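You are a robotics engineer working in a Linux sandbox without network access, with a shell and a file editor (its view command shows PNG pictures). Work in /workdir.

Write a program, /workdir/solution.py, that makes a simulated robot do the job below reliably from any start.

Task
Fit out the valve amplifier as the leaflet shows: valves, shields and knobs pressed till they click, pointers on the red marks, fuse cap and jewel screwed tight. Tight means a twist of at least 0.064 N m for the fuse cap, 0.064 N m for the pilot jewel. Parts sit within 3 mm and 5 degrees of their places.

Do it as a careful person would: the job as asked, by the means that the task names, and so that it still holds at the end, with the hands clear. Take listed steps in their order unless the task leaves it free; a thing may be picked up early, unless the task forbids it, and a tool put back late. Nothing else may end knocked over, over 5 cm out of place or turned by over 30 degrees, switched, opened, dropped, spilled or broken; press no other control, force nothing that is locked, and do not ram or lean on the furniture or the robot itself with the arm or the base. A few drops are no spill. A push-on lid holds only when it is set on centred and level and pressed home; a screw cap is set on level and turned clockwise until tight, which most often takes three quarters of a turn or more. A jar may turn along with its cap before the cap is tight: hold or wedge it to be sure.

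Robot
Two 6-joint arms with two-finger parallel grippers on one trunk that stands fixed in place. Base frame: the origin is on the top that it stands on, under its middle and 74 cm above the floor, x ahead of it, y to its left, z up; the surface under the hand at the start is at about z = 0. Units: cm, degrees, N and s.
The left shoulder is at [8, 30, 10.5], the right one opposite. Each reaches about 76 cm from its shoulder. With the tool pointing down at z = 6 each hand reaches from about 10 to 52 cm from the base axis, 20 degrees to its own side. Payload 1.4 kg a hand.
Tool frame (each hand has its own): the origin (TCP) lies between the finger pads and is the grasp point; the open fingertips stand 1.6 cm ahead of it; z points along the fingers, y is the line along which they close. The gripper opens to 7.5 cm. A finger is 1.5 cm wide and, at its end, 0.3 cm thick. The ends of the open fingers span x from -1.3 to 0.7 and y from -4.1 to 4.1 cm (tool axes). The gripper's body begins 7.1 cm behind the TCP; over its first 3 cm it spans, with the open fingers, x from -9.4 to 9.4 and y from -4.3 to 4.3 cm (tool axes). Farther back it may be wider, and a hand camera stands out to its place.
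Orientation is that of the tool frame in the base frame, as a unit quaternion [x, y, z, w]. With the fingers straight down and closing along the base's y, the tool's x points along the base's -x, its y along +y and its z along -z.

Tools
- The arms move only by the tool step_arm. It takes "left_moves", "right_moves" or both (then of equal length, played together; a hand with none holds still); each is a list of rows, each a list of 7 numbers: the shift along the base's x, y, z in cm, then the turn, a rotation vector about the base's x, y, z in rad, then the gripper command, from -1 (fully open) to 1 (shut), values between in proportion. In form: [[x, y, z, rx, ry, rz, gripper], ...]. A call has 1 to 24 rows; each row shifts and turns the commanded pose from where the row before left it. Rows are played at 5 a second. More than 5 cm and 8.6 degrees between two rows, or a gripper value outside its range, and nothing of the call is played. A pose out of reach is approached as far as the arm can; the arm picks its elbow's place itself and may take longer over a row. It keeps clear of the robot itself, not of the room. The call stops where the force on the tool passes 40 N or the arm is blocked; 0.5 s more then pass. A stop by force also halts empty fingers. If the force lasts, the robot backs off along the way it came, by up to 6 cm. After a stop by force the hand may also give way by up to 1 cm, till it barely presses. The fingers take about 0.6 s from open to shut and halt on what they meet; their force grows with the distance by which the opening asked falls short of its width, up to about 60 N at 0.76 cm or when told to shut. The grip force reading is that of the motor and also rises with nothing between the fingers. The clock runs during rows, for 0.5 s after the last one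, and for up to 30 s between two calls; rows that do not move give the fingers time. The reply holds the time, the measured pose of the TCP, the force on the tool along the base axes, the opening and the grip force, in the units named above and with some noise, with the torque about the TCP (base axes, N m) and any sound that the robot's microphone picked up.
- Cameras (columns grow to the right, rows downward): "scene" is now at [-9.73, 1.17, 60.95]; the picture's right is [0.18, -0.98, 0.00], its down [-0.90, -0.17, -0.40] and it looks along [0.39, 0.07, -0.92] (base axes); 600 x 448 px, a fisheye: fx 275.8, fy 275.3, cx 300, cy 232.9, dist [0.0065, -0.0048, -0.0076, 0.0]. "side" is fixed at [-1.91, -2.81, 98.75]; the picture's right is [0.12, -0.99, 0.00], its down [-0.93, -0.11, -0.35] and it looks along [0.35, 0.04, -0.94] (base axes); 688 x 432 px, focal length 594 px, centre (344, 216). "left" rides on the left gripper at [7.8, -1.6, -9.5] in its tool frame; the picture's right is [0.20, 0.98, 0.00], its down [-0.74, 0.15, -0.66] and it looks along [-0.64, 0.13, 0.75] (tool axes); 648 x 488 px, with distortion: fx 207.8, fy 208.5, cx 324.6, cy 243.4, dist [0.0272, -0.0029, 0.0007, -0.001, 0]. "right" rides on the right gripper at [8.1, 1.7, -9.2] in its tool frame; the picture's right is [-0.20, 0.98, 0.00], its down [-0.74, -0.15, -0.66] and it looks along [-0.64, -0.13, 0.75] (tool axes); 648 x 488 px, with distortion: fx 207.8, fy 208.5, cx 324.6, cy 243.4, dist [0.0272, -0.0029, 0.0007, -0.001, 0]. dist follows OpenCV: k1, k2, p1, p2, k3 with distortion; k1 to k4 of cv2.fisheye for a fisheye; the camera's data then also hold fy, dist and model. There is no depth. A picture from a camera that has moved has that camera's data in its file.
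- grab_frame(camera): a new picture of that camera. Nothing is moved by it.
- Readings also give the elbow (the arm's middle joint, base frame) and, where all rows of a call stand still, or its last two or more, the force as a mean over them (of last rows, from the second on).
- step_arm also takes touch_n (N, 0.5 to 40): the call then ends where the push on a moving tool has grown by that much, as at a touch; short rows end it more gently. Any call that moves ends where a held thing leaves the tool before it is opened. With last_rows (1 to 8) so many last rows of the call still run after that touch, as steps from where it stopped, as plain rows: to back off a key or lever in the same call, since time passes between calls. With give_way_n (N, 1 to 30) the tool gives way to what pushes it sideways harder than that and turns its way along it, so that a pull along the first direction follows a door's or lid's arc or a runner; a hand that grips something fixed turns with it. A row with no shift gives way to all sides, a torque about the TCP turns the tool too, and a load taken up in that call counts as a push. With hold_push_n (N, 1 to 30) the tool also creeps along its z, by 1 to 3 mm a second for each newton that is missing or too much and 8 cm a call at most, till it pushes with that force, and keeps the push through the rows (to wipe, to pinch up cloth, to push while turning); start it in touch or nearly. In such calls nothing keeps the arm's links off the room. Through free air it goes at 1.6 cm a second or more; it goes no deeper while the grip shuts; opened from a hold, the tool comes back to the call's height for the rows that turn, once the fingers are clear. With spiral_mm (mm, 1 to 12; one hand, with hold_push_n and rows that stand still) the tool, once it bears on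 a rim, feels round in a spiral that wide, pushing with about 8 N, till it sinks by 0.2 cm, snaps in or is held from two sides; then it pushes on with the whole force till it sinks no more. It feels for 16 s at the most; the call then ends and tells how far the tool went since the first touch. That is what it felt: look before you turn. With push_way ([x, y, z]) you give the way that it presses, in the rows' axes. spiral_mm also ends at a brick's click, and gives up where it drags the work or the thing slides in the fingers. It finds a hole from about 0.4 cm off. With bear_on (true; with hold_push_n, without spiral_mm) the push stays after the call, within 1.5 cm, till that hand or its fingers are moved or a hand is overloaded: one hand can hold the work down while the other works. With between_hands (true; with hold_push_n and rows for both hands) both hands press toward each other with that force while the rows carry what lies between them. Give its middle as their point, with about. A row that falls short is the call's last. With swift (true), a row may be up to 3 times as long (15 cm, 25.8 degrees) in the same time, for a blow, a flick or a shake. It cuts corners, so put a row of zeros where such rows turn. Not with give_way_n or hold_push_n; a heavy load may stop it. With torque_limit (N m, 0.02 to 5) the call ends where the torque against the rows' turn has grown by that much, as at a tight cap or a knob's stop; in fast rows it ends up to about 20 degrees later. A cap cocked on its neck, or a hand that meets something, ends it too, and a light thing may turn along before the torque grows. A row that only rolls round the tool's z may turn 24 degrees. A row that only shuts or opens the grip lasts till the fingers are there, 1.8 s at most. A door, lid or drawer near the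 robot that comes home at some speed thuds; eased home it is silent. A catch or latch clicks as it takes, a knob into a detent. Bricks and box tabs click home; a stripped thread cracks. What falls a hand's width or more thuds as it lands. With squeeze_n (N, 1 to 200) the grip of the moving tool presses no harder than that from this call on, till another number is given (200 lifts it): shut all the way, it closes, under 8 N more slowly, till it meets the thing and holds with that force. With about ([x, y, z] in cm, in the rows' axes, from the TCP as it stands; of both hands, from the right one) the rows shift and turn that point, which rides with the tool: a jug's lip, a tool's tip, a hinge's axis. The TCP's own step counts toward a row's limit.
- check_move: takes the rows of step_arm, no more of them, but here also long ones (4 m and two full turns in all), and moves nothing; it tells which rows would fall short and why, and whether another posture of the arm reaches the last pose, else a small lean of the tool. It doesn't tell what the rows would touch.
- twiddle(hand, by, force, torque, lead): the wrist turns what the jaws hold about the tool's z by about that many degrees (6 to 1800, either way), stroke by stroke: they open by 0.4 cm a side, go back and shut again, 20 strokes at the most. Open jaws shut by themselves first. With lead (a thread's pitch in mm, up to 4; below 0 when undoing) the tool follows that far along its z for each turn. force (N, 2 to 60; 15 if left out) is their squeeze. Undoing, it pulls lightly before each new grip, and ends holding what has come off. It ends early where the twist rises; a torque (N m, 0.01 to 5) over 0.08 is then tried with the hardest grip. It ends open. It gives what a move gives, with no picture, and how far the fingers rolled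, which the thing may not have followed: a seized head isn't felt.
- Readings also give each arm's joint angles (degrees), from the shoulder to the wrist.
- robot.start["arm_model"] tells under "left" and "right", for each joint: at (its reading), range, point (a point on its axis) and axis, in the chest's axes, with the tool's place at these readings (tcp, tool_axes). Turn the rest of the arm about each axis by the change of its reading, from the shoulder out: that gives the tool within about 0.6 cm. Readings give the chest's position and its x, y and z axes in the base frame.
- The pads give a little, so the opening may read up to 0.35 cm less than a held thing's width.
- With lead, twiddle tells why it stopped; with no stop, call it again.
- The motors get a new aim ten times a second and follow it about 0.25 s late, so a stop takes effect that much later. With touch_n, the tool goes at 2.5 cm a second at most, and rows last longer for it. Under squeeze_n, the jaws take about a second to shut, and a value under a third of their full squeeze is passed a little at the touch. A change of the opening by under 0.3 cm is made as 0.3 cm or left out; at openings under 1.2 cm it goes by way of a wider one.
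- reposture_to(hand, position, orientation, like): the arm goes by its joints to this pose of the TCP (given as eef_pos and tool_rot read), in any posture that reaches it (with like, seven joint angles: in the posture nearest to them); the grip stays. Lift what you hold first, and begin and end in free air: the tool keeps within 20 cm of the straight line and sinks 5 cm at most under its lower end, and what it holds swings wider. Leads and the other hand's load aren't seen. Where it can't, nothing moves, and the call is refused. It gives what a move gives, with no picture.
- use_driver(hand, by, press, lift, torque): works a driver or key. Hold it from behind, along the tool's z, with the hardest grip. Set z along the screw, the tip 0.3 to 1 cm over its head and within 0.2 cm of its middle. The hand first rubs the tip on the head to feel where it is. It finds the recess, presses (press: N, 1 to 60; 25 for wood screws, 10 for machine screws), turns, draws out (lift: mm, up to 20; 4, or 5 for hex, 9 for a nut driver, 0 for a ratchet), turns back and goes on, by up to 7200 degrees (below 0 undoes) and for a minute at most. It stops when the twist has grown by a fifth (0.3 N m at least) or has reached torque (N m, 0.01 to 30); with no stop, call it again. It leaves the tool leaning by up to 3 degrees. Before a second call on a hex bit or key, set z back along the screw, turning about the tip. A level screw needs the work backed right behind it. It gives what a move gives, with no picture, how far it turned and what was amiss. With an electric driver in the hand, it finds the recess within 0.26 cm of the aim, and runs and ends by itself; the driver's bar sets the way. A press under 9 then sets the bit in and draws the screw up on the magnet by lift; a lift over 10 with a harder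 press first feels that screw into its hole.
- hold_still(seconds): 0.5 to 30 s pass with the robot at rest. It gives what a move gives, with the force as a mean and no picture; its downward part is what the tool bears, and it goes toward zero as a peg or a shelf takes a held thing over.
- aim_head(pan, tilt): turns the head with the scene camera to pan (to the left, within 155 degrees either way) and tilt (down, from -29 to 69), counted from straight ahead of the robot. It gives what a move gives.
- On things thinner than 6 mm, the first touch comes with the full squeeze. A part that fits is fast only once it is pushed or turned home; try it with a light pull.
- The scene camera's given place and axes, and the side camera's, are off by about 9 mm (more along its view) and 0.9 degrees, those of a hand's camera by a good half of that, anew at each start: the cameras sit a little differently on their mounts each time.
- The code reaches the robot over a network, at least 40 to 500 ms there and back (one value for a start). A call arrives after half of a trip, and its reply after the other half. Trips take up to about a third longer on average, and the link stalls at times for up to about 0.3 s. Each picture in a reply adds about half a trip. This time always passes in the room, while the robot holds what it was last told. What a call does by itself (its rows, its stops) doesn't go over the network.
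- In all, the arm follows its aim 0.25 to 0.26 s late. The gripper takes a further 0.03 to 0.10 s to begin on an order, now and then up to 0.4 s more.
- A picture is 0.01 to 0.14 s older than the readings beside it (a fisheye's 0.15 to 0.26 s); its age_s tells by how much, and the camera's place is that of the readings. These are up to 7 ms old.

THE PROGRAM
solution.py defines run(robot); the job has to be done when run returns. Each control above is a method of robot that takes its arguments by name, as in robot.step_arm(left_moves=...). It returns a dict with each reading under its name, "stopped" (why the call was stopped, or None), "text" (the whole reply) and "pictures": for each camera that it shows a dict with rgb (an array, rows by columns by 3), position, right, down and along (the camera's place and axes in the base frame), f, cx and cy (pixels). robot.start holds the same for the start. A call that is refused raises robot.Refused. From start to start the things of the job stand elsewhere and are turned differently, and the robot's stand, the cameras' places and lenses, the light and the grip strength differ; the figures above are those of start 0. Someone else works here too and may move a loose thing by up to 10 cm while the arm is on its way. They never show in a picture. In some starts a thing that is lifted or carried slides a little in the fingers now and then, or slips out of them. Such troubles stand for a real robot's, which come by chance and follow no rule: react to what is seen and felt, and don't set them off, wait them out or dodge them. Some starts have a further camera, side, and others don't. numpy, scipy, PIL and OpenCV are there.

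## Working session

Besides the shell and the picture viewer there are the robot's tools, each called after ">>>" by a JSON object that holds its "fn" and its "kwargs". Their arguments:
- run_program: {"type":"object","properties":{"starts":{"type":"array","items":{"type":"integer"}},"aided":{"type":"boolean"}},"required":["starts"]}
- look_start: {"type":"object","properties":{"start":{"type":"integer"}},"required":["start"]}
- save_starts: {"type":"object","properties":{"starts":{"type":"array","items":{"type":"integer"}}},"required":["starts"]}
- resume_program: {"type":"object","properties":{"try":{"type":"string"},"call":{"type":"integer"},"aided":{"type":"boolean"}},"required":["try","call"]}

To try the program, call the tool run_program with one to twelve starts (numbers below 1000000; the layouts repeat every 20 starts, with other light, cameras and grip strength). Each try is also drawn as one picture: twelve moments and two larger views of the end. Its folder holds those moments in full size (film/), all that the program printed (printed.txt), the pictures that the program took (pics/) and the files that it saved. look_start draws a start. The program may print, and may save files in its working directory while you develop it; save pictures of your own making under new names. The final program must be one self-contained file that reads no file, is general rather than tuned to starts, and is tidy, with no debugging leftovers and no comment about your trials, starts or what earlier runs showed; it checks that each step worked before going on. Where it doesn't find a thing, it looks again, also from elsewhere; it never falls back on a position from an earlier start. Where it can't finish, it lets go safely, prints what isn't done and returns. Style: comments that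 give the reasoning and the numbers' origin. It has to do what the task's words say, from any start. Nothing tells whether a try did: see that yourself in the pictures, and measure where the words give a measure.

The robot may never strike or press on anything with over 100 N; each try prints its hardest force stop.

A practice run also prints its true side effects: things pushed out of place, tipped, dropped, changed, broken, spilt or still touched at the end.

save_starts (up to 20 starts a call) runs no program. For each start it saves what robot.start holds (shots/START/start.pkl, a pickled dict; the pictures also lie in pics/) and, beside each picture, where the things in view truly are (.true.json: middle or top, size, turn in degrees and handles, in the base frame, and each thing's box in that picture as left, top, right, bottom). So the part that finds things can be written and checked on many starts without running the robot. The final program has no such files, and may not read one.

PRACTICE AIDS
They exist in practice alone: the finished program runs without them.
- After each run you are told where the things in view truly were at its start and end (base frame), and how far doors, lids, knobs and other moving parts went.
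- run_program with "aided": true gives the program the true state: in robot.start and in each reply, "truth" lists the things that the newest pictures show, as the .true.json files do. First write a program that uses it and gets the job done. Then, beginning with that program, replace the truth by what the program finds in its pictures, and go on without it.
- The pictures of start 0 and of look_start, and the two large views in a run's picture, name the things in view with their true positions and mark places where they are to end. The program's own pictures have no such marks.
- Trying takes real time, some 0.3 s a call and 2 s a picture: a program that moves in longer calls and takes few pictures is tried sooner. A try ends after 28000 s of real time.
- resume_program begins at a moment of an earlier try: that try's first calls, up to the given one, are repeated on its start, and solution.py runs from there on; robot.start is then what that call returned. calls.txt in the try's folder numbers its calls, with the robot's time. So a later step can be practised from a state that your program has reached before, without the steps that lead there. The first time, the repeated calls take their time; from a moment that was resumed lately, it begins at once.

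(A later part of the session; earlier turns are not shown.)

```bash
cd /workdir; cat dev/p3_parts.py
```

```text
# ---------------------------------------------------------------------------------------------
# The parts, and finding them by their edges
# ---------------------------------------------------------------------------------------------

DARK, ANY, LIGHT = 1, 0, -1  # the shade inside an edge, which runs anticlockwise round that inside


def sides(shade, low, high):
    """Both outlines of a round piece from (radius, z) to (radius, z), as rows of an edge table.

    A row holds a point, the edge's direction there and its shade; x is toward the camera. From
    about eight radii away the outline lies 83 degrees round from the front.
    """
    low, high = np.array(low), np.array(high)
    count = max(3, round(np.linalg.norm(high - low) / 0.4))
    rows = []
    for share in (np.arange(count) + 0.5) / count:
        (radius, z), (outward, upward) = low + share * (high - low), unit(high - low)
        for way in (1, -1):
            out = yaw(83 * way)[:, 0]
            rows.append([*(radius * out + z * UP), *(way * (outward * out + upward * UP)), shade])
    return rows


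def arc(shade, radius, z, first=-70, last=70):
    """A piece of a ring, in degrees from the front."""
    count = max(6, round(np.radians(last - first) * radius / 0.3))
    turns = [yaw(angle) for angle in np.linspace(first, last, count)]
    return [[*(radius * axes[:, 0] + z * UP), *axes[:, 1], shade] for axes in turns]


def strip(shade, z, *corners):
    """Straight level edges from corner to corner; these turn with the part, not with the camera."""
    rows = []
    for first, second in itertools.pairwise(np.array(corners, float)):
        count = max(2, round(np.linalg.norm(second - first) / 0.22))
        rows += [[*(first + (k + 0.5) / count * (second - first)), z, *unit(second - first), 0, shade]
                 for k in range(count)]
    return rows


class Shape:
    """The edges that a part shows, in its own frame: z up its axis from its lowest point."""

    def __init__(self, rings, dome=None, strips=()):
        self.rings, self.strips = np.array(rings), np.array(strips).reshape(-1, 7)
        self.dome = dome  # (shade, radius, height, z of its widest ring)

    def edges(self, eyes):
        """Points, directions and shades as seen from each of the eyes (in the part's frame)."""
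        table = np.repeat(self.rings[None], len(eyes), 0)
        distance = np.hypot(eyes[:, :1], eyes[:, 1:2])
        if self.dome:
            shade, radius, height, z = self.dome
            rise = np.arctan2((eyes[:, 2:] - z) / height, distance / radius)
            back, up, angle = -radius * np.sin(rise), height * np.cos(rise), np.linspace(0.15, 2.99, 12)
            sin, cos = np.sin(angle), np.cos(angle)
            rows = np.broadcast_arrays(back * sin, radius * cos, z + up * sin,
                                       back * cos, -radius * sin, up * cos, shade)
            table = np.concatenate([table, np.stack(rows, -1)], 1)
        cos, sin = eyes[:, :1] / distance, eyes[:, 1:2] / distance
        for x, y in ((0, 1), (3, 4)):
            table[..., x], table[..., y] = (cos * table[..., x] - sin * table[..., y],
                                            sin * table[..., x] + cos * table[..., y])
        table = np.concatenate([table, np.repeat(self.strips[None], len(eyes), 0)], 1)
        return table[..., :3], table[..., 3:6], table[0, :, 6]

    def outline(self, view, frames, floor=-np.inf, fingers=None):
        """The edges of the part at several poses: points, pixels, outward normals, shades, and
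        whether each is in sight, that is above the floor and not behind the fingers."""
        back = frames[:, :3, :3].transpose(0, 2, 1)
        eye = view.frame[:3, 3]
        points, ways, shades = self.edges(((eye - frames[:, None, :3, 3]) @ frames[:, :3, :3])[:, 0])
        points = points @ back + frames[:, None, :3, 3]
        pixels = view.pixels(points)
        along = unit(view.pixels(points + 0.01 * ways @ back) - pixels)
        shown = points[..., 2] > floor
        if fingers:
            shown &= ~behind_fingers(points, eye, *fingers)
        return points, pixels, along[..., ::-1] * [-1, 1], shades, shown

    def score(self, view, frames, blur=0.7, **hidden):
        """How well the picture's edges agree with each pose: 0 by chance, near 1 at best."""
        scores = []
        for first in range(0, len(frames), 2000):
            _, pixels, normals, shades, shown = self.outline(view, frames[first:first + 2000], **hidden)
            field = view.sample(pixels, view.edge_field(blur), cv2.INTER_LINEAR)
            agreement = edge_agreement(field, normals, shades) * shown * view.inside(pixels)
            scores.append(agreement.sum(1) / np.maximum(shown.sum(1), 12))
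        return np.concatenate(scores)

    def fit(self, views, frame, expected, cover, **hidden):
        """The pose near `frame` that puts the edges on the pictures' edges.

        `cover` is the covariance of the step (see nudged) from the `expected` pose.
        """
        offsets = np.arange(-12, 13) / 4
        for width in (1.6, 1.2, 0.9, 0.7, 0.7):
            normal = np.linalg.inv(cover)
            pull = normal @ step_between(frame, expected)
            for view in views:
                points, pixels, normals, shades, shown = self.outline(view, frame[None], **hidden)
                points, pixels, normals = points[0], pixels[0], normals[0]
                across = pixels[:, None] + offsets[:, None] * normals[:, None]
                profile = np.mean([view.sample(across + aside * normals[:, None, ::-1] * [-1, 1])
                                   for aside in (-1, 0, 1)], 0)
                rise = profile[:, 4:] - profile[:, :-4]
                rise = np.where(shades[:, None, None], np.maximum(rise * shades[:, None, None], 0), rise)
                strength = np.linalg.norm(rise, axis=-1)
                peaks = (strength[:, 1:-1] >= strength[:, :-2]) & (strength[:, 1:-1] > strength[:, 2:])
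                appeal = peaks * np.sqrt(strength[:, 1:-1]) * np.exp(-0.5 * (offsets[3:-3] / width) ** 2)
                miss = offsets[3:-3][appeal.argmax(1)]
                field = view.sample((pixels + miss[:, None] * normals)[None], view.edge_field(0.7))[0]
                weight = np.clip(edge_agreement(field, normals, shades), 0, 1) * peaks.any(1)
                # Neighbours share their errors, so a point counts as good to 0.7 pixels only.
                weight *= shown[0] * view.inside(pixels, 4) / (1 + (miss / width) ** 2) ** 2 / 0.7 ** 2
                moved = [carry(nudged(frame, step) @ inverse(frame), points) for step in 1e-4 * np.eye(6)]
                slope = ((view.pixels(moved) - pixels) * normals).sum(-1).T / 1e-4
                normal = normal + slope.T @ (weight[:, None] * slope)
                pull = pull + slope.T @ (weight * miss)
            frame = nudged(frame, np.linalg.solve(normal, pull))
        return frame


def edge_agreement(field, normals, shades):
    across = (field * normals).sum(-1)
    fitting = np.where(across * shades >= 0, across ** 2, 0)
    return fitting - ((field ** 2).sum(-1) - across ** 2)


def finger_flare(z):
    """The x of a finger's edge away from the camera; the other edge is straight, at x = 0.75."""
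    return np.interp(-z, [-1.6, 0, 2, 5.3], [-0.6, -2.1, -4.2, -9.4])


def behind_fingers(points, eye, tool, width):
    """Which points a finger hides from the eye, with 1.5 mm to spare."""
    points, eye = carry(inverse(tool), points), carry(inverse(tool), eye)
    hidden = np.zeros(points.shape[:-1], bool)
    for y in (width / 2 + np.array([0.15, 0.5])) * [[1], [-1]]:
        for face in y:
            share = (face - points[..., 1]) / (eye[1] - points[..., 1] + 1e-9)
            x, _, z = np.moveaxis(points + share[..., None] * (eye - points), -1, 0)
            hidden |= (share > 0) & (share < 1) & (z < 1.75) & (x < 0.9) & (x > finger_flare(z) - 0.15)
    return hidden


def octal_shape(base, length):
    """A big valve: dark base, light mica disc, glass, and the dark mirror under its top."""
    return Shape(sides(DARK, (1.57, 1.2), (1.64, base)) + arc(DARK, 1.55, 1.12) + arc(ANY, 1.34, base + 0.62)
                 + sides(ANY, (1.5, base + 0.5), (1.5, length - 1.3)) + arc(ANY, 1.32, length - 1.46),
                 dome=(ANY, 1.38, 0.8, length - 1.15))


SHAPES = {
    "rectifier": octal_shape(3.5, 7.8),
    "power valve": octal_shape(3.0, 9.2),
    "preamp valve": Shape(sides(ANY, (1.04, 1.0), (1.04, 4.2)) + sides(DARK, (0.6, 1.5), (0.6, 3.3))
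                          + arc(ANY, 0.85, 3.82) + arc(ANY, 0.86, 1.26), dome=(ANY, 0.9, 0.7, 4.15)),
    "shield": Shape(sides(ANY, (1.5, 0.1), (1.5, 5.6)) + arc(ANY, 1.5, 0) + arc(ANY, 1.4, 5.8, 105, 255)
                    + arc(ANY, 1.42, 5.78) + arc(DARK, 0.45, 5.85, 0, 320)),
    "fuse": Shape(sides(ANY, (0.3, 0.1), (0.3, 1.7)) + sides(ANY, (0.3, 1.8), (0.3, 2.5)) + sides(ANY, (0.3, 2.5), (0.3, 3.1))
                  + arc(ANY, 0.28, 0) + arc(ANY, 0.28, 3.2, 105, 255) + arc(ANY, 0.28, 3.2)),
    "fuse cap": Shape(sides(DARK, (1.03, 0.05), (1.03, 2.5)) + arc(DARK, 1.03, 0)
                      + arc(ANY, 0.95, 2.68, 105, 255) + arc(ANY, 0.9, 2.7)),
    "jewel": Shape(arc(ANY, 0.86, 1.12, -85, 85) + arc(ANY, 1.0, 0) + sides(ANY, (1.0, 0.1), (1.0, 1.0)),
                   dome=(ANY, 0.86, 0.72, 1.12)),
    "knob": Shape(sides(DARK, (1.14, 0.05), (1.12, 1.0)) + arc(DARK, 1.14, 0),
                  strips=strip(LIGHT, 2.2, (0.3, -0.11), (1.85, -0.11)) + strip(LIGHT, 2.2, (1.85, 0.11), (0.3, 0.11))
                  + strip(ANY, 2.17, (1.8, 0.15), (0.6, 0.46), (-0.95, 0.46), (-0.95, -0.46), (0.6, -0.46), (1.8, -0.15))),
}
```

```bash
cd /workdir; cat dev/p4_motion.py
```

```text
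# ---------------------------------------------------------------------------------------------
# Moving a hand
# ---------------------------------------------------------------------------------------------

WIDE_OPEN = 7.5
STIFFNESS = np.array([80, 80, 80, 10, 10, 10.0])  # N m/rad: force reading against joint lag


def hand_points(width):
    """Points on the fingers, the palm and the camera in the tool frame, about 0.8 cm apart or more.

    The fingers are blades with a straight edge toward the camera and a flare away from it.
    """
    points = []
    for z in (1.6, 0.8, 0, -1, -2, -3, -4.3, -5.3, -7):
        flare = np.interp(-z, [-1.6, 0, 2, 5.3], [-0.6, -2.1, -4.2, -9.4])
        thick = np.interp(-z, [-1.6, 0, 7], [0.3, 0.45, 2.0])
        for x in np.linspace(0.75, flare, 3 + int(-flare / 1.3)):
            points += [[x, side * (width / 2 + out), z] for side in (-1, 1) for out in (0, thick)]
    points += [[x, y, z] for x in (-9.4, -6, -3, 0, 3.5) for y in (-5, -2.5, 0, 2.5, 5) for z in (-7.1, -11)]
    points += [[x, y, z] for x, z in ((7.8, -8.3), (6, -10), (10, -10.5)) for y in (-3.2, 0, 3.2)]
    return np.array(points)


class Obstacles:
    """What a hand must keep clear of: blocks fixed to the chassis, and upright posts by name."""

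    # (middle x, middle y, half length, half width, top): the body, the two transformers, and the
    # leaflet with the shelves behind.
    BLOCKS = np.array([[0, 0, 8.5, 16, 0], [5.3, 12, 3.1, 2.9, 5.2], [5.3, -12, 3.1, 2.9, 5.2],
                       [26, 0, 10, 60, 8]])

    def __init__(self, calibration):
        self.calibration = calibration
        self.posts = {}  # name: (x, y, radius, top) in the base frame

    def gap(self, points, skip=()):
        """The least distance from the points to anything; below 0 where one is inside."""
        def least(aside, above):
            return (np.hypot(np.maximum(aside, 0), np.maximum(above, 0))
                    + np.minimum(np.maximum(aside, above), 0)).min(initial=np.inf)

        local = carry(inverse(self.calibration.chassis()), points)[:, None]
        aside = (np.abs(local[..., :2] - self.BLOCKS[:, :2]) - self.BLOCKS[:, 2:4]).max(-1)
        gap = least(aside, local[..., 2] - self.BLOCKS[:, 4])
        posts = np.array([post for name, post in self.posts.items() if name not in skip]).reshape(-1, 4)
        aside = np.linalg.norm(points[:, None, :2] - posts[:, :2], axis=-1) - posts[:, 2]
        return min(gap, least(aside, points[:, None, 2] - posts[:, 3]))


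class Hand:
    """One arm. Goals are true poses of the tool; `command` and `read` are as the motors count."""

    def __init__(self, robot, side, calibration, obstacles):
        self.robot, self.side, self.calibration, self.obstacles = robot, side, calibration, obstacles
        self.arm = calibration.arms[side]
        self.other = None
        self.opening = WIDE_OPEN
        self.load = np.zeros((0, 3))  # points on the held part, in the tool frame
        self.heard = ""
        self.note(robot.start)
        self.command = self.read

    def note(self, reply):
        side = self.side
        self.reply = reply
        self.read = pose(reply[side + "_eef_pos"], Rotation.from_quat(reply[side + "_tool_rot"]).as_matrix())
        coarse = np.array(reply[side + "_joint angles"])[Arm.JOINTS]
        fine = self.arm.solve(self.read, coarse)
        self.joints = coarse if fine is None else fine
        self.force = np.array(reply[side + "_contact_force"])
        self.width = reply[side + "_gripper_width"]
        self.heard += reply["text"].lower()

    def true(self):
        return self.calibration.tool(self.side, self.read, self.joints)

    def joints_for(self, goal, near=None):
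        """The joint readings at which the tool truly is at the goal, or None."""
        read, joints = goal, self.joints if near is None else near
        for _ in range(3):
            joints = self.arm.solve(read, joints)
            if joints is None:
                return None
            read = read @ inverse(self.calibration.tool(self.side, read, joints)) @ goal
        return self.arm.solve(read, joints)

    def look(self):
        picture = self.robot.grab_frame(camera=self.side)["pictures"][self.side]
        return self.calibration.place(View(picture), self.side, self.joints)

    def play(self, poses, **options):
        """Commands the poses one a row. True if all were played as asked."""
        grip = float(np.clip(1 - 2 * self.opening / WIDE_OPEN, -1, 1))
        rows, before = [], self.command
        for after in poses:
            step = step_between(before, after)
            count = int(max(np.linalg.norm(step[:3]) / 4.5, np.linalg.norm(step[3:]) / 0.14)) + 1
            rows += [[*map(float, step / count), grip]] * count
            before = after
        for first in range(0, len(rows), 24):
            self.note(self.robot.step_arm(**{self.side + "_moves": rows[first:first + 24]}, **options))
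            if self.reply["stopped"] or "out of reach" in self.reply["text"]:
                self.command = self.read  # the robot then counts on from where the tool is
                return False
        self.command = before
        return True

    def play_joints(self, path, **options):
        low, high = self.arm.low + 0.3, self.arm.high - 0.3
        return self.play([self.arm.forward(np.clip(joints, low, high)) for joints in path], **options)

    def grip(self, opening, squeeze=None):
        self.opening = opening
        self.play([self.command] * 3, **({} if squeeze is None else {"squeeze_n": squeeze}))

    def need_joints(self, goal):
        joints = self.joints_for(goal)
        if self.arm.room(joints) < 0:
            raise Failed(f"the {self.side} arm can't reach {goal[:3, 3].round(1)}")
        return joints

    def slide(self, goal, pace=0.6):
        """A straight move at `pace` cm a row."""
        end = self.arm.forward(self.need_joints(goal))
        start, step = self.command, step_between(self.command, end)
        count = int(max(np.linalg.norm(step[:3]), 20 * np.linalg.norm(step[3:])) / pace) + 1
        return self.play([nudged(start, step * k / count) for k in range(1, count + 1)] + [end])

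    def creep(self, goal, within=0.03):
        """Takes up what the joints lag behind the goal after a move toward it."""
        wanted = self.need_joints(goal)
        for _ in range(3):
            miss = step_between(self.read, self.arm.forward(wanted))
            self.command = self.read  # the lag stays in the robot's own command from here on
            if np.linalg.norm(miss[:3]) < within and np.linalg.norm(miss[3:]) < 0.004:
                return
            self.play_joints([wanted] * 2)

    def settle(self, goal):
        """Comes to rest at the goal in free air, ready to go on straight down.

        Friction holds each joint about half a degree (3 mm at the tool) behind its command, and
        turning back costs twice that. So each joint comes in the way that it will go on, stops
        short, and is then led on by what is missing.
        """
        wanted = self.need_joints(goal)
        way = wanted - self.need_joints(raised(goal, 1.0))
        sense = np.where(way < 0, -1, 1)
        back, short = sense * np.maximum(np.abs(way), 1.8), sense * 0.3
        self.play_joints([wanted - back] * 2 + list(wanted - np.linspace(back, short, 4)[1:]) + [wanted - short])
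        self.creep(goal)

    def points(self, joints=None, width=None):
        """Points on the hand and its load in the base frame, at the present or the given joints."""
        joints = self.joints if joints is None else joints
        tool = self.calibration.tool(self.side, self.arm.forward(joints), joints)
        width = max(self.width, self.opening) if width is None else width
        return carry(tool, np.vstack([hand_points(width), self.load]))

    def outline(self, joints):
        """Balls (x, y, z, radius) round the forearm, the wrist and the hand, against the other arm."""
        tool, points, _ = self.arm.chain(joints)
        balls = [[*p, 4.5] for p in np.linspace(points[2], points[3], 5)] + [[*points[4], 5], [*points[5], 5]]
        hand = ((0, 0, -8.5, 6.5), (-6, 0, -7.5, 5.5), (8, 0, -10, 3.5), (-1.5, 0, -3, 5), (0, 0, 0, 4))
        return np.array(balls + [[*carry(tool, ball[:3]), ball[3]] for ball in hand])

    def apart(self, joints, others=None):
        """The gap to the other arm."""
        mine, theirs = self.outline(joints), self.other.outline(self.other.joints if others is None else others)
        return (np.linalg.norm(mine[:, None, :3] - theirs[:, :3], axis=-1) - mine[:, 3:] - theirs[:, 3]).min()

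    def clearance(self, joints, skip=(), width=None):
        points = self.points(joints, width)
        return min(self.obstacles.gap(points, skip), points[:, 2].min() - MAT_Z)

    def path_through(self, stations):
        """Rows of joint angles through the stations, about 1.8 cm or 6 degrees apart."""
        path = []
        for first, second in zip(stations, stations[1:]):
            step = step_between(self.arm.forward(first), self.arm.forward(second))
            count = int(max(np.linalg.norm(step[:3]) / 1.8, np.abs(second - first).max() / 6)) + 1
            path += list(np.linspace(first, second, count + 1)[1:]) + [second]
        return path

    def lifted(self, joints, height, back):
        """Joints for the tool higher up and nearer; it leans forward as far as the wrist needs."""
        tool = self.arm.forward(joints)
        out = (tool[:3, 3] - self.arm.foot) * [1, 1, 0]
        outward = unit(out)
        back = min(back, np.linalg.norm(out) - 22)  # any nearer, the camera meets the shoulder
        for lean in np.radians([0, 8, 16, 24, 32, 45]):
            step = np.r_[UP * height - outward * back, np.cross(outward, UP) * lean]
            found = self.arm.solve(nudged(tool, step), joints)
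            if self.arm.room(found) > 1.5:
                return found
        return None

    def travel(self, goal, skip=()):
        """Goes to the goal by the lowest arch that keeps 1.5 cm clear, or as much as its ends do."""
        start, end = self.joints, self.need_joints(goal)
        ends = [(self.arm.forward(joints)[:3, 3], self.clearance(joints, skip)) for joints in (start, end)]
        apart = min(2.0, self.apart(start), self.apart(end))

        def shortfall(joints):
            place = self.arm.forward(joints)[:3, 3]
            wanted = min([1.5] + [0.8 * gap + 0.1 * np.linalg.norm(place - at) for at, gap in ends])
            return max(wanted - self.clearance(joints, skip), apart - self.apart(joints) - 0.5)

        best, best_path = np.inf, None
        lowest = min(at[2] for at, _ in ends)
        for over, back in itertools.product((None, 2, 4, 6, 9, 12, 16, 20), (0, 4, 9)):
            stations = [start, end]
            if over is not None:
                stations[1:1] = [self.lifted(joints, max(lowest + over - at[2], 1), back)
                                 for joints, (at, _) in zip((start, end), ends)]
            if any(joints is None for joints in stations) or over is None and back:
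                continue
            path, worst = self.path_through(stations), 0
            for joints in path:
                worst = max(worst, shortfall(joints))
                if worst >= best:
                    break
            if worst < best:
                best, best_path = worst, path
            if best <= 0:
                break
        if best > 0.8:
            raise Failed(f"the {self.side} arm has no clear way to {goal[:3, 3].round(1)}")
        if not self.play_joints(best_path):
            raise Failed(f"the {self.side} arm was stopped on its way: {self.reply['stopped']}")

    def loaded(self, goal, tip, newtons):
        """The command that keeps the tool at the goal while the point `tip` is pressed down.

        The wrist is eight times softer than the arm, so a command straight below would fold it
        and push sideways; each joint is led by just the torque that it has to bear.
        """
        joints = self.need_joints(goal)
        torques = self.arm.jacobian(joints, tip)[:3].T @ (-UP * newtons) / 100
        return joints + np.degrees(torques / STIFFNESS)
```

```bash
cd /workdir; cat dev/s4.py; echo -------; cat dev/s5.py; echo ------; cat dev/s6.py; echo -----; cat tmp/vis.py tmp/f1.py tmp/mont.py
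```

```text
import pickle
np.set_printoptions(precision=2,suppress=True,linewidth=200)
OUT=open('out.txt','w');LOG=[]
def P(*a): print(*a,file=OUT,flush=True)
SEATS={'rect':(4.8,5.8,1.2),'pow1':(4.8,0,1.2),'pow2':(4.8,-5.8,1.2)}
JOBS=[('rect','left',(2,24.5,-4.82),7.8,1.65,5.0,(4.8,5.8,1.2)),('pow1','left',(8.5,24.5,-4.82),9.2,1.65,5.2,(4.8,0,1.2)),('pow2','left',(8.5,31,-4.82),9.2,1.65,5.2,(4.8,-5.8,1.2))]
JOBS+=[(f'pre{k}','right',(9,-23.5-5*k,-5.4),5.3,1.05,3.7,(-.4,5.8-5.8*k,.8)) for k in range(3)]
JOBS+=[(f'sh{k}','right',(1.5,-21.5-6.2*k,-5.4),5.8,1.5,4.4,(-.4,5.8-5.8*k,5.1)) for k in range(3)]
def setup(robot):
    st=robot.start
    arms={h:Arm(st,h) for h in('left','right')}
    seats={h:inverse(pose(st[h+'_eef_pos'],Rotation.from_quat(st[h+'_tool_rot']).as_matrix()))@View(st['pictures'][h]).given for h in arms}
    C=Calibration(arms,seats);t=st['truth'][0];C.set_chassis(*t['centre'][:2],t['yaw']+90,.5)
    O=Obstacles(C);H={h:Hand(robot,h,C,O) for h in arms};H['left'].other=H['right'];H['right'].other=H['left']
    for n,h,p,l,r,g,s in JOBS: q=carry(C.chassis(),p);O.posts[n]=(q[0],q[1],r,q[2]+l)
    for h,s in(('left',1),('right',-1)):
        V=[]
        for p,t,a in (([-2,9,8.5],8,0),([-2,4,8],10,-60),([-2,4,8],10,35),([-5,2,7],28,-25),([-1,2,6],15,-20)):
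            H[h].travel(C.chassis()@pose([p[0],s*p[1],p[2]],pointing(t,s*a)));V.append(H[h].look())
        P(h,[v.marks for v in V],C.learn_fingertips(h,V))
        H[h].travel(C.chassis()@pose([-6,s*22,8.5],pointing(15,0)))
    return C,O,H
def choose(hand,O,point,tilt,width,skip,drop,ref=None):
    best=(-9,None);rad=np.degrees(np.arctan2(*(point-hand.arm.foot)[1::-1]))
    for a in range(-60,61,10):
        G=pose(point,pointing(tilt,rad+a));qs=[hand.joints_for(raised(G,d)) for d in drop];room=min(hand.arm.room(q) for q in qs)
        if room<3: continue
        sc=min(1.2,min(O.gap(carry(raised(G,d),hand_points(width)),skip) for d in drop))+min(room,15)/30-abs(a)/150
        if sc>best[0]: best=(sc,G)
    return best
def shot(hand,tag,**k):
    r=hand.robot.grab_frame(camera=hand.side);v=hand.calibration.place(View(r['pictures'][hand.side]),hand.side,hand.joints)
    LOG.append(dict(tag=tag,h=hand.side,pic=r['pictures'][hand.side],frame=v.frame,chassis=v.chassis,marks=v.marks,tool=hand.true(),other=hand.other.true(),w=hand.width,truth=r.get('truth'),**k));return r.get('truth')
def extra(h): return [l for l in h.reply['text'].splitlines() if not l.startswith(('left_','right_','clock','chest','head','left joints','right joints'))]
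def run(robot):
  try:
    C,O,H=setup(robot)
    for n,h,p,l,r,g,s in JOBS:
        hand=H[h];obs=hand.other;sg=1 if h=='left' else -1;w=2*r+1.6
        obs.travel(C.chassis()@pose([-6,-sg*22,8.5],pointing(15,0)))
        foot=carry(C.chassis(),p);rim=carry(C.chassis(),s);deep=1.2 if n[:2]!='sh' else 5.1
        opts=[(choose(hand,O,foot+UP*g,t,w,[n],(0,3)),choose(hand,O,rim+UP*g,t,w,[n,n.replace('sh','pre')],(-deep,1.5)),t) for t in range(10,50,5)]
        a,b,t=max(opts,key=lambda o:min(o[0][0],o[1][0])-o[2]/80);P('==',n,'tilt',t,a[0],b[0])
        hand.grip(w);hand.travel(raised(a[1],3),[n]);shot(hand,n+' pre',foot=foot);foot=carry(C.chassis(),p);G=pose(foot+UP*g,a[1][:3,:3])
        hand.slide(G);hand.settle(G);shot(hand,n+' at',foot=foot);P('at',step_between(G,hand.true()))
        hand.grip(0,30);P('width',hand.width,extra(hand));shot(hand,n+' shut',foot=foot)
        held=inverse(hand.true())@pose(foot);held[1,3]=0;P('held',held[:3,3])
        hand.slide(raised(G,3));O.posts.pop(n)
        hand.load=carry(held,[[r*np.cos(k),r*np.sin(k),z] for k in range(6) for z in(0,l/2,l)])
        def goal(z):
            rim=carry(C.chassis(),s);Rz=b[1][:3,:3];up=Rz@held[:3,2];Rz=turn(np.cross(up,UP))@Rz
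            return pose(rim+UP*z-Rz@held[:3,3],Rz)
        hand.travel(goal(1.5));shot(hand,n+' over',held=held)
        try: obs.travel(C.chassis()@pose([s[0]-8,s[1]-sg*17,8],pointing(20,sg*35)))
        except Failed as e: P(e)
        hand.settle(goal(.5));shot(hand,n+' hover0',held=held);hand.settle(goal(.5));shot(hand,n+' hover',held=held);tr=shot(obs,n+' obs',held=held)
        def tip(): return carry(inverse(C.chassis()),(hand.true()@held)[:3,3])-s
        P('hover tip',tip(),'apart',hand.apart(hand.joints))
        hand.heard='';hand.slide(goal(-deep-.3),.3);P('down',tip(),hand.force,extra(hand));shot(obs,n+' obs down',held=held)
        f0=0
        for f in (4,8,12,16,20,24,28,32):
            if 'click' in hand.heard: break
            G=goal(tip()[2]);hand.play_joints([hand.loaded(G,(G@held)[:3,3],x) for x in np.linspace(f0,f,4)[1:]]);f0=f
            P(f,tip(),np.degrees(step_between(G,hand.true())[3:]),hand.force,hand.width,extra(hand))
            if hand.reply['stopped']: break
        G=goal(tip()[2]);hand.play_joints([hand.loaded(G,(G@held)[:3,3],x) for x in np.linspace(f0,0,5)[1:]])
        hand.grip(w);hand.load=np.zeros((0,3));shot(obs,n+' obs in');shot(hand,n+' in');hand.slide(raised(G,3));O.posts[n]=(rim[0],rim[1],r,rim[2]-deep+l)
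        P('end',extra(hand))
  finally: pickle.dump(LOG,open('log.pkl','wb'))
-------


import pickle
np.set_printoptions(precision=2,suppress=True,linewidth=200)
OUT=open('out.txt','w');LOG=[]
def P(*a): print(*a,file=OUT,flush=True)
NOM={'rectifier valve':[(2,24.5)],'power valve':[(8.5,24.5),(8.5,31)],'mains fuse':[(2,31)],'fuse cap':[(-5.7,30)],'pilot jewel':[(-5.7,23.5)],
 'preamp valve':[(9,-23.5-5*k) for k in range(3)],'valve shield':[(1.5,-21.5-6.2*k) for k in range(3)],'pointer knob':[(-5.5,-21.1),(-5.5,-27.6),(-5.5,-33.5)]}
DIM={'rectifier valve':(1.65,7.8,1.7),'power valve':(1.65,9.2,1.7),'mains fuse':(.3,3.2,1.12),'fuse cap':(1.05,2.7,1.12),'pilot jewel':(1.05,1.9,1.12),'preamp valve':(1.05,5.3,1.12),'valve shield':(1.5,5.85,1.12),'pointer knob':(1.15,2.2,1.12)}
def true_chassis(truth):
    t=truth[0];c=np.array(t['centre'][:2]);a=t['yaw']+90;num=den=0
    for t in truth[1:]:
        if t['name'] not in NOM or 'valve' not in t['name']: continue
        p=(np.array(t['centre'][:2])-c)@yaw(a)[:2,:2];n=min(map(np.array,NOM[t['name']]),key=lambda n:np.linalg.norm(n-p))
        num+=n[0]*p[1]-n[1]*p[0];den+=n@n
    return pose([*c,PANEL_Z],yaw(a+np.degrees(num/den)))
class J: pass
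def setup(robot):
    st=robot.start
    arms={h:Arm(st,h) for h in('left','right')}
    seats={h:inverse(pose(st[h+'_eef_pos'],Rotation.from_quat(st[h+'_tool_rot']).as_matrix()))@View(st['pictures'][h]).given for h in arms}
    C=Calibration(arms,seats);t=st['truth'][0];C.set_chassis(*t['centre'][:2],t['yaw']+90,.5);J.T=true_chassis(st['truth'])
    O=Obstacles(C);H={h:Hand(robot,h,C,O) for h in arms};H['left'].other=H['right'];H['right'].other=H['left']
    J.C,J.O,J.H=C,O,H
    for n in NOM:
        for k,p in enumerate(NOM[n]): q=carry(C.chassis(),[*p,0]);O.posts[n,k]=(q[0],q[1],DIM[n][0]+(.7 if 'knob' in n else 0),DIM[n][1]+DIM[n][2])
    for h,s in(('left',1),('right',-1)):
        V=[]
        for p,t,a in (([-2,9,8.5],8,0),([-2,4,8],10,-60),([-2,4,8],10,35),([-5,2,7],28,-25),([-1,2,6],15,-20)):
            H[h].travel(C.chassis()@pose([p[0],s*p[1],p[2]],pointing(t,s*a)));V.append(H[h].look())
        P(h,[v.marks for v in V],C.learn_fingertips(h,V))
        H[h].travel(C.chassis()@pose([-4,s*22,8.5],pointing(25,0)))
def shot(hand,tag,holder=None,**k):
    holder=holder or hand
    r=hand.robot.grab_frame(camera=hand.side);v=J.C.place(View(r['pictures'][hand.side]),hand.side,hand.joints)
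    LOG.append(dict(tag=tag,h=hand.side,pic=r['pictures'][hand.side],frame=v.frame,chassis=v.chassis,marks=v.marks,tool=hand.true(),other=hand.other.true(),w=hand.width,wo=hand.other.width,truth=r.get('truth'),T=J.T,**k));return r.get('truth')
def local(truth,name,near):
    c=[(carry(inverse(J.T),t['centre']),t) for t in truth if t['name']==name]
    if not c: return None
    p,t=min(c,key=lambda c:np.linalg.norm(c[0][:2]-near[:2]));return p.round(2),t['yaw']+90-np.degrees(turn_of(J.T)[2]).round(1),t['tilt']
def extra(h): return [l for l in h.reply['text'].splitlines() if not l.startswith(('left_','right_','clock','chest','head','left joints','right joints'))]
def choose(hand,point,tilt,width,skip,drop,heads=None):
    best=(-9,None,None);rad=np.degrees(np.arctan2(*(point-hand.arm.foot)[1::-1]))
    for a in (rad+np.arange(-60,61,10) if heads is None else heads):
        G=pose(point,pointing(tilt,a));qs=[hand.joints_for(raised(G,d)) for d in drop];room=min(hand.arm.room(q) for q in qs)
        if room<3: continue
        sc=min(1.2,min(J.O.gap(carry(raised(G,d),hand_points(width)),skip) for d in drop))+min(room,15)/30-abs(a-rad)/150
        if sc>best[0]: best=(sc,G,a)
    return best
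def watch(obs,target,holder_joints,heading):
    s=1 if obs.side=='right' else -1
    for D in (20,23,26,30):
      for h in (12,14,16):
        A=s*np.clip(s*heading+90,35,70);R=pointing(30,A-s*40)
        cam=target*[1,1,0]+UP*(PANEL_Z+h)-yaw(A)[:,0]*D
        G=pose(cam-R@J.C.seats[obs.side][:3,3],R);q=obs.joints_for(G)
        if obs.arm.room(q)>2 and obs.clearance(q,width=1.5)>1.5 and obs.apart(q,holder_joints)>2.5:
            P('watch',D,h,A);obs.opening=1.5;obs.travel(G);return
    P('no watch')
def settle(hand,G):
    t=hand.reply['clock'];hand.settle(G);P('  settled',step_between(G,hand.true())[:3],(hand.need_joints(G)-hand.joints),round(hand.reply['clock']-t,1))
def pick(hand,key,foot,R,g,w,sq):
    """foot in the chassis frame; g: height of the fingertips' middle over the foot"""
    n=f'{key[0]}{key[1]}';r,l,_=DIM[key[0]]
    G=lambda:pose(carry(J.C.chassis(),foot)+UP*g-R[:,2]*1.1,R)
    hand.grip(w);up=l-g+1.5;hand.travel(raised(G(),up),[key]);tr=shot(hand,n+' pre',foot=foot);P('truth',local(tr,key[0],foot))
    settle(hand,raised(G(),up-.5));shot(hand,n+' pre2',foot=foot);hand.slide(G());hand.creep(G());P('at',step_between(G(),hand.true()));shot(hand,n+' at',foot=foot)
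    hand.grip(0,sq);P('width',hand.width,extra(hand));tr=shot(hand,n+' shut',foot=foot);P('truth',local(tr,key[0],foot))
    held=inverse(hand.true())@J.C.chassis()@pose(foot);held[1,3]=0;P('held',held[:3,3])
    hand.slide(raised(G(),3));J.O.posts.pop(key,None);shot(hand,n+' up',held=held)
    hand.load=carry(held,[[r*np.cos(k),r*np.sin(k),z] for k in range(6) for z in(0,l/2,l)])
    return held
def goal_for(held,R,seat):
    def goal(z):
        up=R@held[:3,2];Rz=turn(np.cross(up,UP))@R
        return pose(carry(J.C.chassis(),[*seat,z])-Rz@held[:3,3],Rz)
    return goal
def tip(hand,held,seat): return carry(inverse(J.C.chassis()),(hand.true()@held)[:3,3])-[*seat,0]
def hover(hand,name,n,held,goal,seat,enter,heading):
    watch(hand.other,carry(J.C.chassis(),[*seat,0]),hand.need_joints(goal(enter+.4)),heading)
    hand.travel(goal(enter+1.5));shot(hand,n+' over',held=held);shot(hand.other,n+' over obs',held=held)
    settle(hand,goal(enter+.4));shot(hand,n+' hover0',held=held)
    for k in range(2):
        if np.linalg.norm(tip(hand,held,seat)[:2])<.06: break
        settle(hand,goal(enter+.4));shot(hand,n+' hover',held=held)
    tr=shot(hand.other,n+' hover obs',held=held);P('hover tip',tip(hand,held,seat),'truth',local(tr,name,np.array(seat)),'apart',hand.apart(hand.joints))
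def press(hand,held,goal,seat,fs):
    f0=0;hand.heard=''
    for f in fs:
        G=goal(tip(hand,held,seat)[2]);hand.play_joints([hand.loaded(G,(G@held)[:3,3],x) for x in np.linspace(f0,f,3)[1:]]);f0=f
        P(f,tip(hand,held,seat),hand.force,hand.width,extra(hand))
        if hand.reply['stopped'] or 'heard' in hand.heard: break
    return f0
def unload(hand,held,goal,seat,f0):
    G=goal(tip(hand,held,seat)[2]);hand.play_joints([hand.loaded(G,(G@held)[:3,3],x) for x in np.linspace(f0,0,4)[1:]]);return G
def release(hand,name,n,G,w,seat):
    hand.grip(w);hand.load=np.zeros((0,3));hand.slide(raised(G,3));shot(hand.other,n+' in obs');tr=shot(hand,n+' in');P('END',local(tr,name,np.array(seat)),extra(hand))
def arc(hand,point,w):
    ok=[]
    rad=np.degrees(np.arctan2(*(point-hand.arm.foot)[1::-1]));A=rad+np.arange(-120,121,5)
    for a in A:
        G=pose(point,pointing(0,a));q0=hand.joints.copy();q0[5]=0
        ok.append(hand.arm.room(hand.joints_for(G,q0))>3 and J.O.gap(carry(G,hand_points(w)[hand_points(w)[:,2]<1]))>.5)
    P('arc',round(rad),''.join('#' if o else '.' for o in ok))
    runs=[list(g) for k,g in itertools.groupby(range(len(A)),lambda i:ok[i]) if k];r=max(runs,key=len)
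    if len(r)>19: r=sorted(sorted(r,key=lambda i:abs(A[i]-rad))[:19])
    return A[r[-1]],A[r[0]]
def screw(hand,key,foot,seat,g,enter,rest,mode):
    name=key[0];n=name+'0';w=3.3;C=J.C
    a=choose(hand,carry(C.chassis(),foot)+UP*(g+1.1),0,w,[key],(0,3));P('==',name,a[0],a[2])
    hi,lo=arc(hand,carry(C.chassis(),[*seat,rest+g+1.1]),w);P(hi,lo)
    held=pick(hand,key,foot,a[1][:3,:3],g,w,20)
    goal=goal_for(held,pointing(0,hi),seat);hover(hand,name,n,held,goal,seat,enter,hi if hand.side=='left' else 30)
    z=enter
    while z>rest-.4:
        z-=.3;hand.slide(goal(z),.3);P('down',round(z,2),tip(hand,held,seat),hand.force,extra(hand))
    tr=shot(hand.other,n+' set obs',held=held);P('set',local(tr,name,np.array(seat)))
    base=hand.arm.solve(hand.command,hand.joints);s=np.sign(hand.arm.chain(base)[2][5]@-UP)
    if mode==0:
        for k in range(4):
            hand.note(hand.robot.twiddle(hand=hand.side,by=180,force=15,torque=.1,lead=1.5));P('twiddle',hand.joints,hand.width,extra(hand));hand.command=hand.read;hand.opening=hand.width
            tr=shot(hand.other,n+' tw obs');P(local(tr,name,np.array(seat)))
    else:
        e=np.eye(6)[5]*s;span=hi-lo;done=False
        for k in range(9):
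            for a0 in np.arange(0,span-1,15):
                a1=min(a0+15,span);hand.play_joints([base+e*x for x in np.linspace(a0,a1,3)[1:]],**({'torque_limit':.1} if mode==2 else {}))
                lag=s*((base+e*a1)[5]-hand.joints[5]);mz=hand.reply[hand.side+'_moment'][2]
                P('stroke',k,a1,'lag %.2f'%lag,'mz',mz,'z %.2f'%tip(hand,held,seat)[2],hand.force,hand.width,extra(hand))
                if k==0 and a0==0: lag0=lag
                if lag-lag0>1.2 or hand.reply['stopped']: done=True;break
            tr=shot(hand.other,n+' stroke obs');P(local(tr,name,np.array(seat)))
            if done: break
            hand.grip(w);hand.play_joints([base+e*x for x in np.linspace(span,0,6)[1:]]);hand.grip(0,20)
    release(hand,name,n,hand.true(),w,seat)
    q=carry(C.chassis(),[*seat,0]);J.O.posts[key]=(q[0],q[1],1.05,PANEL_Z+rest+DIM[name][1])
def run(robot):
  try:
    setup(robot);C,O,H=J.C,J.O,J.H;L,Rt=H['left'],H['right']
    mode=int(abs(robot.start['truth'][0]['centre'][0]*10))%3;P('mode',mode)
    for k,y in enumerate(ROWS_Y):
        q=carry(C.chassis(),[4.8,y,0]);O.posts['o',k]=(q[0],q[1],1.65,PANEL_Z+(7.9 if k==0 else 9.3))
        q=carry(C.chassis(),[-.4,y,0]);O.posts['s',k]=(q[0],q[1],1.5,PANEL_Z+5.85)
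        q=carry(C.chassis(),[-5.3,y,0]);O.posts['shaft',k]=(q[0],q[1],.5,PANEL_Z+1.35)
    z0=MAT_Z-PANEL_Z
    # fuse
    key=('mains fuse',0);foot=np.array([2,31,z0]);seat=(-2.2,12.2);g=2.85
    a=choose(L,carry(C.chassis(),foot)+UP*(g+1),20,2.2,[key],(0,3));b=choose(L,carry(C.chassis(),[*seat,g+1]),20,2.2,[key],(0,3));P('== fuse',a[0],a[2],b[0],b[2])
    held=pick(L,key,foot,a[1][:3,:3],g,2.2,15);goal=goal_for(held,b[1][:3,:3],seat);hover(L,key[0],'mains fuse0',held,goal,seat,1.7,b[2])
    for z in (1.4,1.0,.6,.2,-.2):
        L.slide(goal(z),.3);tr=shot(L.other,'mains fuse0 down obs',held=held);P('down',z,tip(L,held,seat),L.force,local(tr,key[0],np.array(seat)),extra(L))
    release(L,key[0],'mains fuse0',goal(0),2.2,seat)
    screw(L,('fuse cap',0),np.array([-5.7,30,z0]),seat,2.0,3.2,1.0,mode)
    # jewel to the panel
    key=('pilot jewel',0);foot=np.array([-5.7,23.5,z0]);spot=(-6.3,-9.8);g=.85
    Rt.travel(C.chassis()@pose([-4,-27,8.5],pointing(25,0)))
    opts=[(choose(L,carry(C.chassis(),foot)+UP*(g+1),t,3.5,[key],(0,3)),choose(L,carry(C.chassis(),[*spot,g+1]),t,3.5,[key],(0,3)),t) for t in range(15,50,5)]
    a,b,t=max(opts,key=lambda o:min(o[0][0],o[1][0])-o[2]/80);P('== jewel over',t,a[0],a[2],b[0],b[2])
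    held=pick(L,key,foot,a[1][:3,:3],g,3.5,20);goal=goal_for(held,b[1][:3,:3],spot);hover(L,key[0],'pilot jewel9',held,goal,spot,0,b[2])
    L.slide(goal(-.1),.2);release(L,key[0],'pilot jewel9',goal(0),3.5,spot)
    L.travel(C.chassis()@pose([-4,14,8.5],pointing(25,0)))
    tr=shot(Rt,'pilot jewel9 look');p=local(tr,key[0],np.array(spot))[0]
    screw(Rt,key,np.array([p[0],p[1],0]),(-2.2,-12.2),g,1.4,.5,mode)
    for k,(p,yw) in enumerate(zip(NOM['pointer knob'],(35,-50,15))):
        key=('pointer knob',k);n=f'pointer knob{k}';foot=np.array([*p,z0]);seat=(-5.3,ROWS_Y[k]);g=.9;w=3.8;cy=np.degrees(turn_of(C.chassis())[2])
        O.posts.pop(('shaft',k));L.travel(C.chassis()@pose([-4,24,8.5],pointing(25,0)))
        opts=[(choose(Rt,carry(C.chassis(),foot)+UP*(g+1),t,w,[key],(0,3),[cy+yw+d]),choose(Rt,carry(C.chassis(),[*seat,g+1.2]),t,w,[key],(0,3),[cy+d+(12 if k==1 else 0)]),t,d) for t in range(20,50,5) for d in(-20,-10,0,10,20)]
        a,b,t,d=max(opts,key=lambda o:min(o[0][0],o[1][0])-o[2]/80-abs(o[3])/60);P('== knob',t,d,a[0],a[2],b[0],b[2])
        held=pick(Rt,key,foot,a[1][:3,:3],g,w,50);goal=goal_for(held,b[1][:3,:3],seat);hover(Rt,key[0],n,held,goal,seat,1.35,b[2])
        Rt.slide(goal(.2),.3);P('down',tip(Rt,held,seat),Rt.force,extra(Rt))
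        f=press(Rt,held,goal,seat,range(4,37,4));G=unload(Rt,held,goal,seat,f)
        if k==1:
            tr=shot(L,n+' pressed obs');P('pressed',local(tr,key[0],np.array(seat)))
            c=carry(C.chassis(),[*seat,0])
            for da in (-4,-8,-12):
                G2=pose(c)@pose([0,0,0],yaw(da))@pose(-c)@G;Rt.slide(G2,.3);tr=shot(L,n+' turned obs');P('turned',da,local(tr,key[0],np.array(seat)),Rt.reply['right_moment'],extra(Rt))
            G=G2
        release(Rt,key[0],n,G,w,seat);q=carry(C.chassis(),[*seat,0]);O.posts[key]=(q[0],q[1],1.3,PANEL_Z+2.5)
    Rt.travel(C.chassis()@pose([-4,-22,8.5],pointing(25,0)))
  finally: pickle.dump(LOG,open('log.pkl','wb'))
------


import pickle
np.set_printoptions(precision=2,suppress=True,linewidth=200)
OUT=open('out.txt','w');LOG=[]
def P(*a): print(*a,file=OUT,flush=True)
def run(robot):
    st=robot.start
    arms={h:Arm(st,h) for h in('left','right')}
    seats={h:inverse(pose(st[h+'_eef_pos'],Rotation.from_quat(st[h+'_tool_rot']).as_matrix()))@View(st['pictures'][h]).given for h in arms}
    C=Calibration(arms,seats);t=st['truth'][0];C.set_chassis(*t['centre'][:2],t['yaw']+90,.5)
    O=Obstacles(C);H={h:Hand(robot,h,C,O) for h in arms};H['left'].other=H['right'];H['right'].other=H['left']
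    for y in(24.5,31): q=carry(C.chassis(),[8.5,y,0]);O.posts[y]=(q[0],q[1],1.7,11)
    L=H['left'];G=C.chassis()@pose([-2,4,6],pointing(20,-40));L.travel(G);q0=L.need_joints(G)
    steps=[]
    for d in list(np.arange(0,1.61,.1))+list(np.arange(1.5,-1.61,-.1))+list(np.arange(-1.4,1.6,.2)):
        L.play_joints([q0+d]*2);v=L.look() if abs(d*10%4)<.01 or abs(d*10%4-4)<.01 else None
        P('%.1f'%d,L.joints-q0,L.force,L.reply['left_moment'],'' if v is None else step_between(G,L.true())*[1,1,1,57,57,57]-step_between(G,L.read)*[1,1,1,57,57,57]);steps.append((d,L.joints-q0))
    for k in range(3):
        L.note(robot.hold_still(seconds=1.0));P('hold',L.joints-q0)
    rng=np.random.default_rng(0);res=[]
    L.travel(C.chassis()@pose([-6,22,8.5],pointing(20,0)))
    for k in range(260):
        r=rng.uniform(10,27);az=rng.uniform(-70,40);T=pose(L.arm.foot*[1,1,0]+yaw(az)[:,0]*r+UP*rng.uniform(2.5,18),pointing(rng.uniform(0,45),az+rng.uniform(-70,70)))
        q=L.arm.solve(T,L.joints)
        if L.arm.room(q)<1: continue
        txt=robot.check_move(left_moves=[[*map(float,step_between(L.command,T)),-1]])['text'];res.append((q,T,txt))
        if k<25: P(round(r),T[2,3].round(),txt)
    pickle.dump((steps,res),open('log.pkl','wb'))
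-----
import sys,pickle;sys.path.insert(0,'dev');sys.path.insert(0,'tmp')
from lib import *
from mont import mont
np.set_printoptions(precision=2,suppress=True,linewidth=200)
def draw(v,S,T,size=300,text='',**hid):
    p,u,n,sh,shown=S.outline(v,T[None],**hid);u=u[0];c=(u.min(0)+u.max(0))/2;half=max((u.max(0)-u.min(0)).max()*.65,18);k=size/(2*half)
    M=np.array([[-k,0,size/2+k*c[0]],[0,-k,size/2+k*c[1]]]);a=cv2.warpAffine(v.rgb,M,(size,size),flags=cv2.INTER_CUBIC)
    a=(255*(np.clip(a,0,255)/255)**.65).astype(np.uint8)[...,::-1].copy()
    for q,s in zip(u@M[:,:2].T+M[:,2],shown[0]): cv2.circle(a,(int(q[0]*16),int(q[1]*16)),20,(0,255,0) if s else (0,0,255),-1,cv2.LINE_AA,4)
    cv2.putText(a,text,(2,12),0,.42,(0,255,255),1);return a
def oldview(l):
    v=View(l['pic']);v.frame=inverse(l['chassis'])@l['frame'];v.marks=l['marks'];return v
from vis import *
L6=pickle.load(open('runs/007_start6/log.pkl','rb'));L7=pickle.load(open('runs/008_start7/log.pkl','rb'));L5=pickle.load(open('runs/008_start5/log.pkl','rb'))
g=lambda L,t:[x for x in L if x['tag']==t][-1]
cases=[(L6,'rect pre','rectifier',(2,24.5,-4.82),-3.7),(L6,'pow1 pre','power valve',(8.5,24.5,-4.82),-3.7),(L6,'pow2 pre','power valve',(8.5,31,-4.82),-3.7),(L6,'pre0 pre','preamp valve',(9,-23.5,-5.4),-3),(L6,'pre2 pre','preamp valve',(9,-33.5,-5.4),-3),(L6,'sh0 pre','shield',(1.5,-21.5,-5.4),-9),
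(L7,'mains fuse0 pre','fuse',(2,31,-5.4),-3.7),(L5,'mains fuse0 pre','fuse',(2,31,-5.4),-3.7),(L7,'fuse cap0 pre','fuse cap',(-5.7,30,-5.4),-9),(L5,'fuse cap0 pre','fuse cap',(-5.7,30,-5.4),-9),(L7,'pilot jewel9 in','jewel',(-6.5,-9.4,0),-9),(L5,'pilot jewel0 pre','jewel',(-5.7,23.5,-5.4),-9),
(L7,'fuse cap0 pre','jewel',(-5.7,23.5,-5.4),-9),(L7,'mains fuse0 pre','rectifier',(2,24.5,-4.82),-3.7),(L6,'pre0 pre','shield',(1.5,-21.5,-5.4),-9),(L6,'rect pre','fuse',(2,31,-5.4),-3.7),(L6,'rect pre','fuse cap',(-5.7,30,-5.4),-9),(L6,'sh1 pre','shield',(1.5,-27.7,-5.4),-9)]
ims=[]
import time
for L,t,k,p,fl in cases:
    v=oldview(g(L,t));S=SHAPES[k];G=level_grid((p[0]-10,p[0]+10),(p[1]-10,p[1]+10),p[2],6).reshape(-1,3)
    F=np.repeat(np.eye(4)[None],len(G),0);F[:,:3,3]=G;t0=time.time();s=S.score(v,F,1.2,floor=fl);dt=time.time()-t0
    near=np.linalg.norm(G-p,axis=1)<1.2;i=np.where(near,s,-1).argmax();j=np.where(np.linalg.norm(G-G[i],axis=1)>1.5,s,-1).argmax()
    T=S.fit([v],F[i],F[i],np.diag([1,1,.25,.01,.01,.01])**2,floor=fl)
    print(t,k,'coarse %.2f other %.2f'%(s[i],s[j]),G[j][:2]-p[:2],'fit',T[:3,3]-p,'%.2f'%S.score(v,T[None],floor=fl)[0],'%.2fs'%dt)
    ims.append(draw(v,S,T,text=t,floor=fl))
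mont(ims,'tmp/b.png',6,rot=False)
import cv2,numpy as np,sys
def mont(files,out,cols=2,rot=True,scale=1,crop=None,label=True):
    ims=[]
    for f in files:
        a=cv2.imread(f) if isinstance(f,str) else f
        if crop: a=a[crop[1]:crop[3],crop[0]:crop[2]]
        if rot: a=a[::-1,::-1].copy()
        if scale!=1: a=cv2.resize(a,None,fx=scale,fy=scale,interpolation=cv2.INTER_CUBIC if scale>1 else cv2.INTER_AREA)
        if label and isinstance(f,str): cv2.putText(a,f.split('/')[-1][:-4],(4,14),0,0.5,(0,255,0),1)
        ims.append(a)
    H=max(i.shape[0] for i in ims);W=max(i.shape[1] for i in ims)
    ims=[cv2.copyMakeBorder(i,0,H-i.shape[0],0,W-i.shape[1],0) for i in ims]
    while len(ims)%cols: ims.append(ims[0]*0)
    cv2.imwrite(out,np.vstack([np.hstack(ims[i:i+cols]) for i in range(0,len(ims),cols)]))
```

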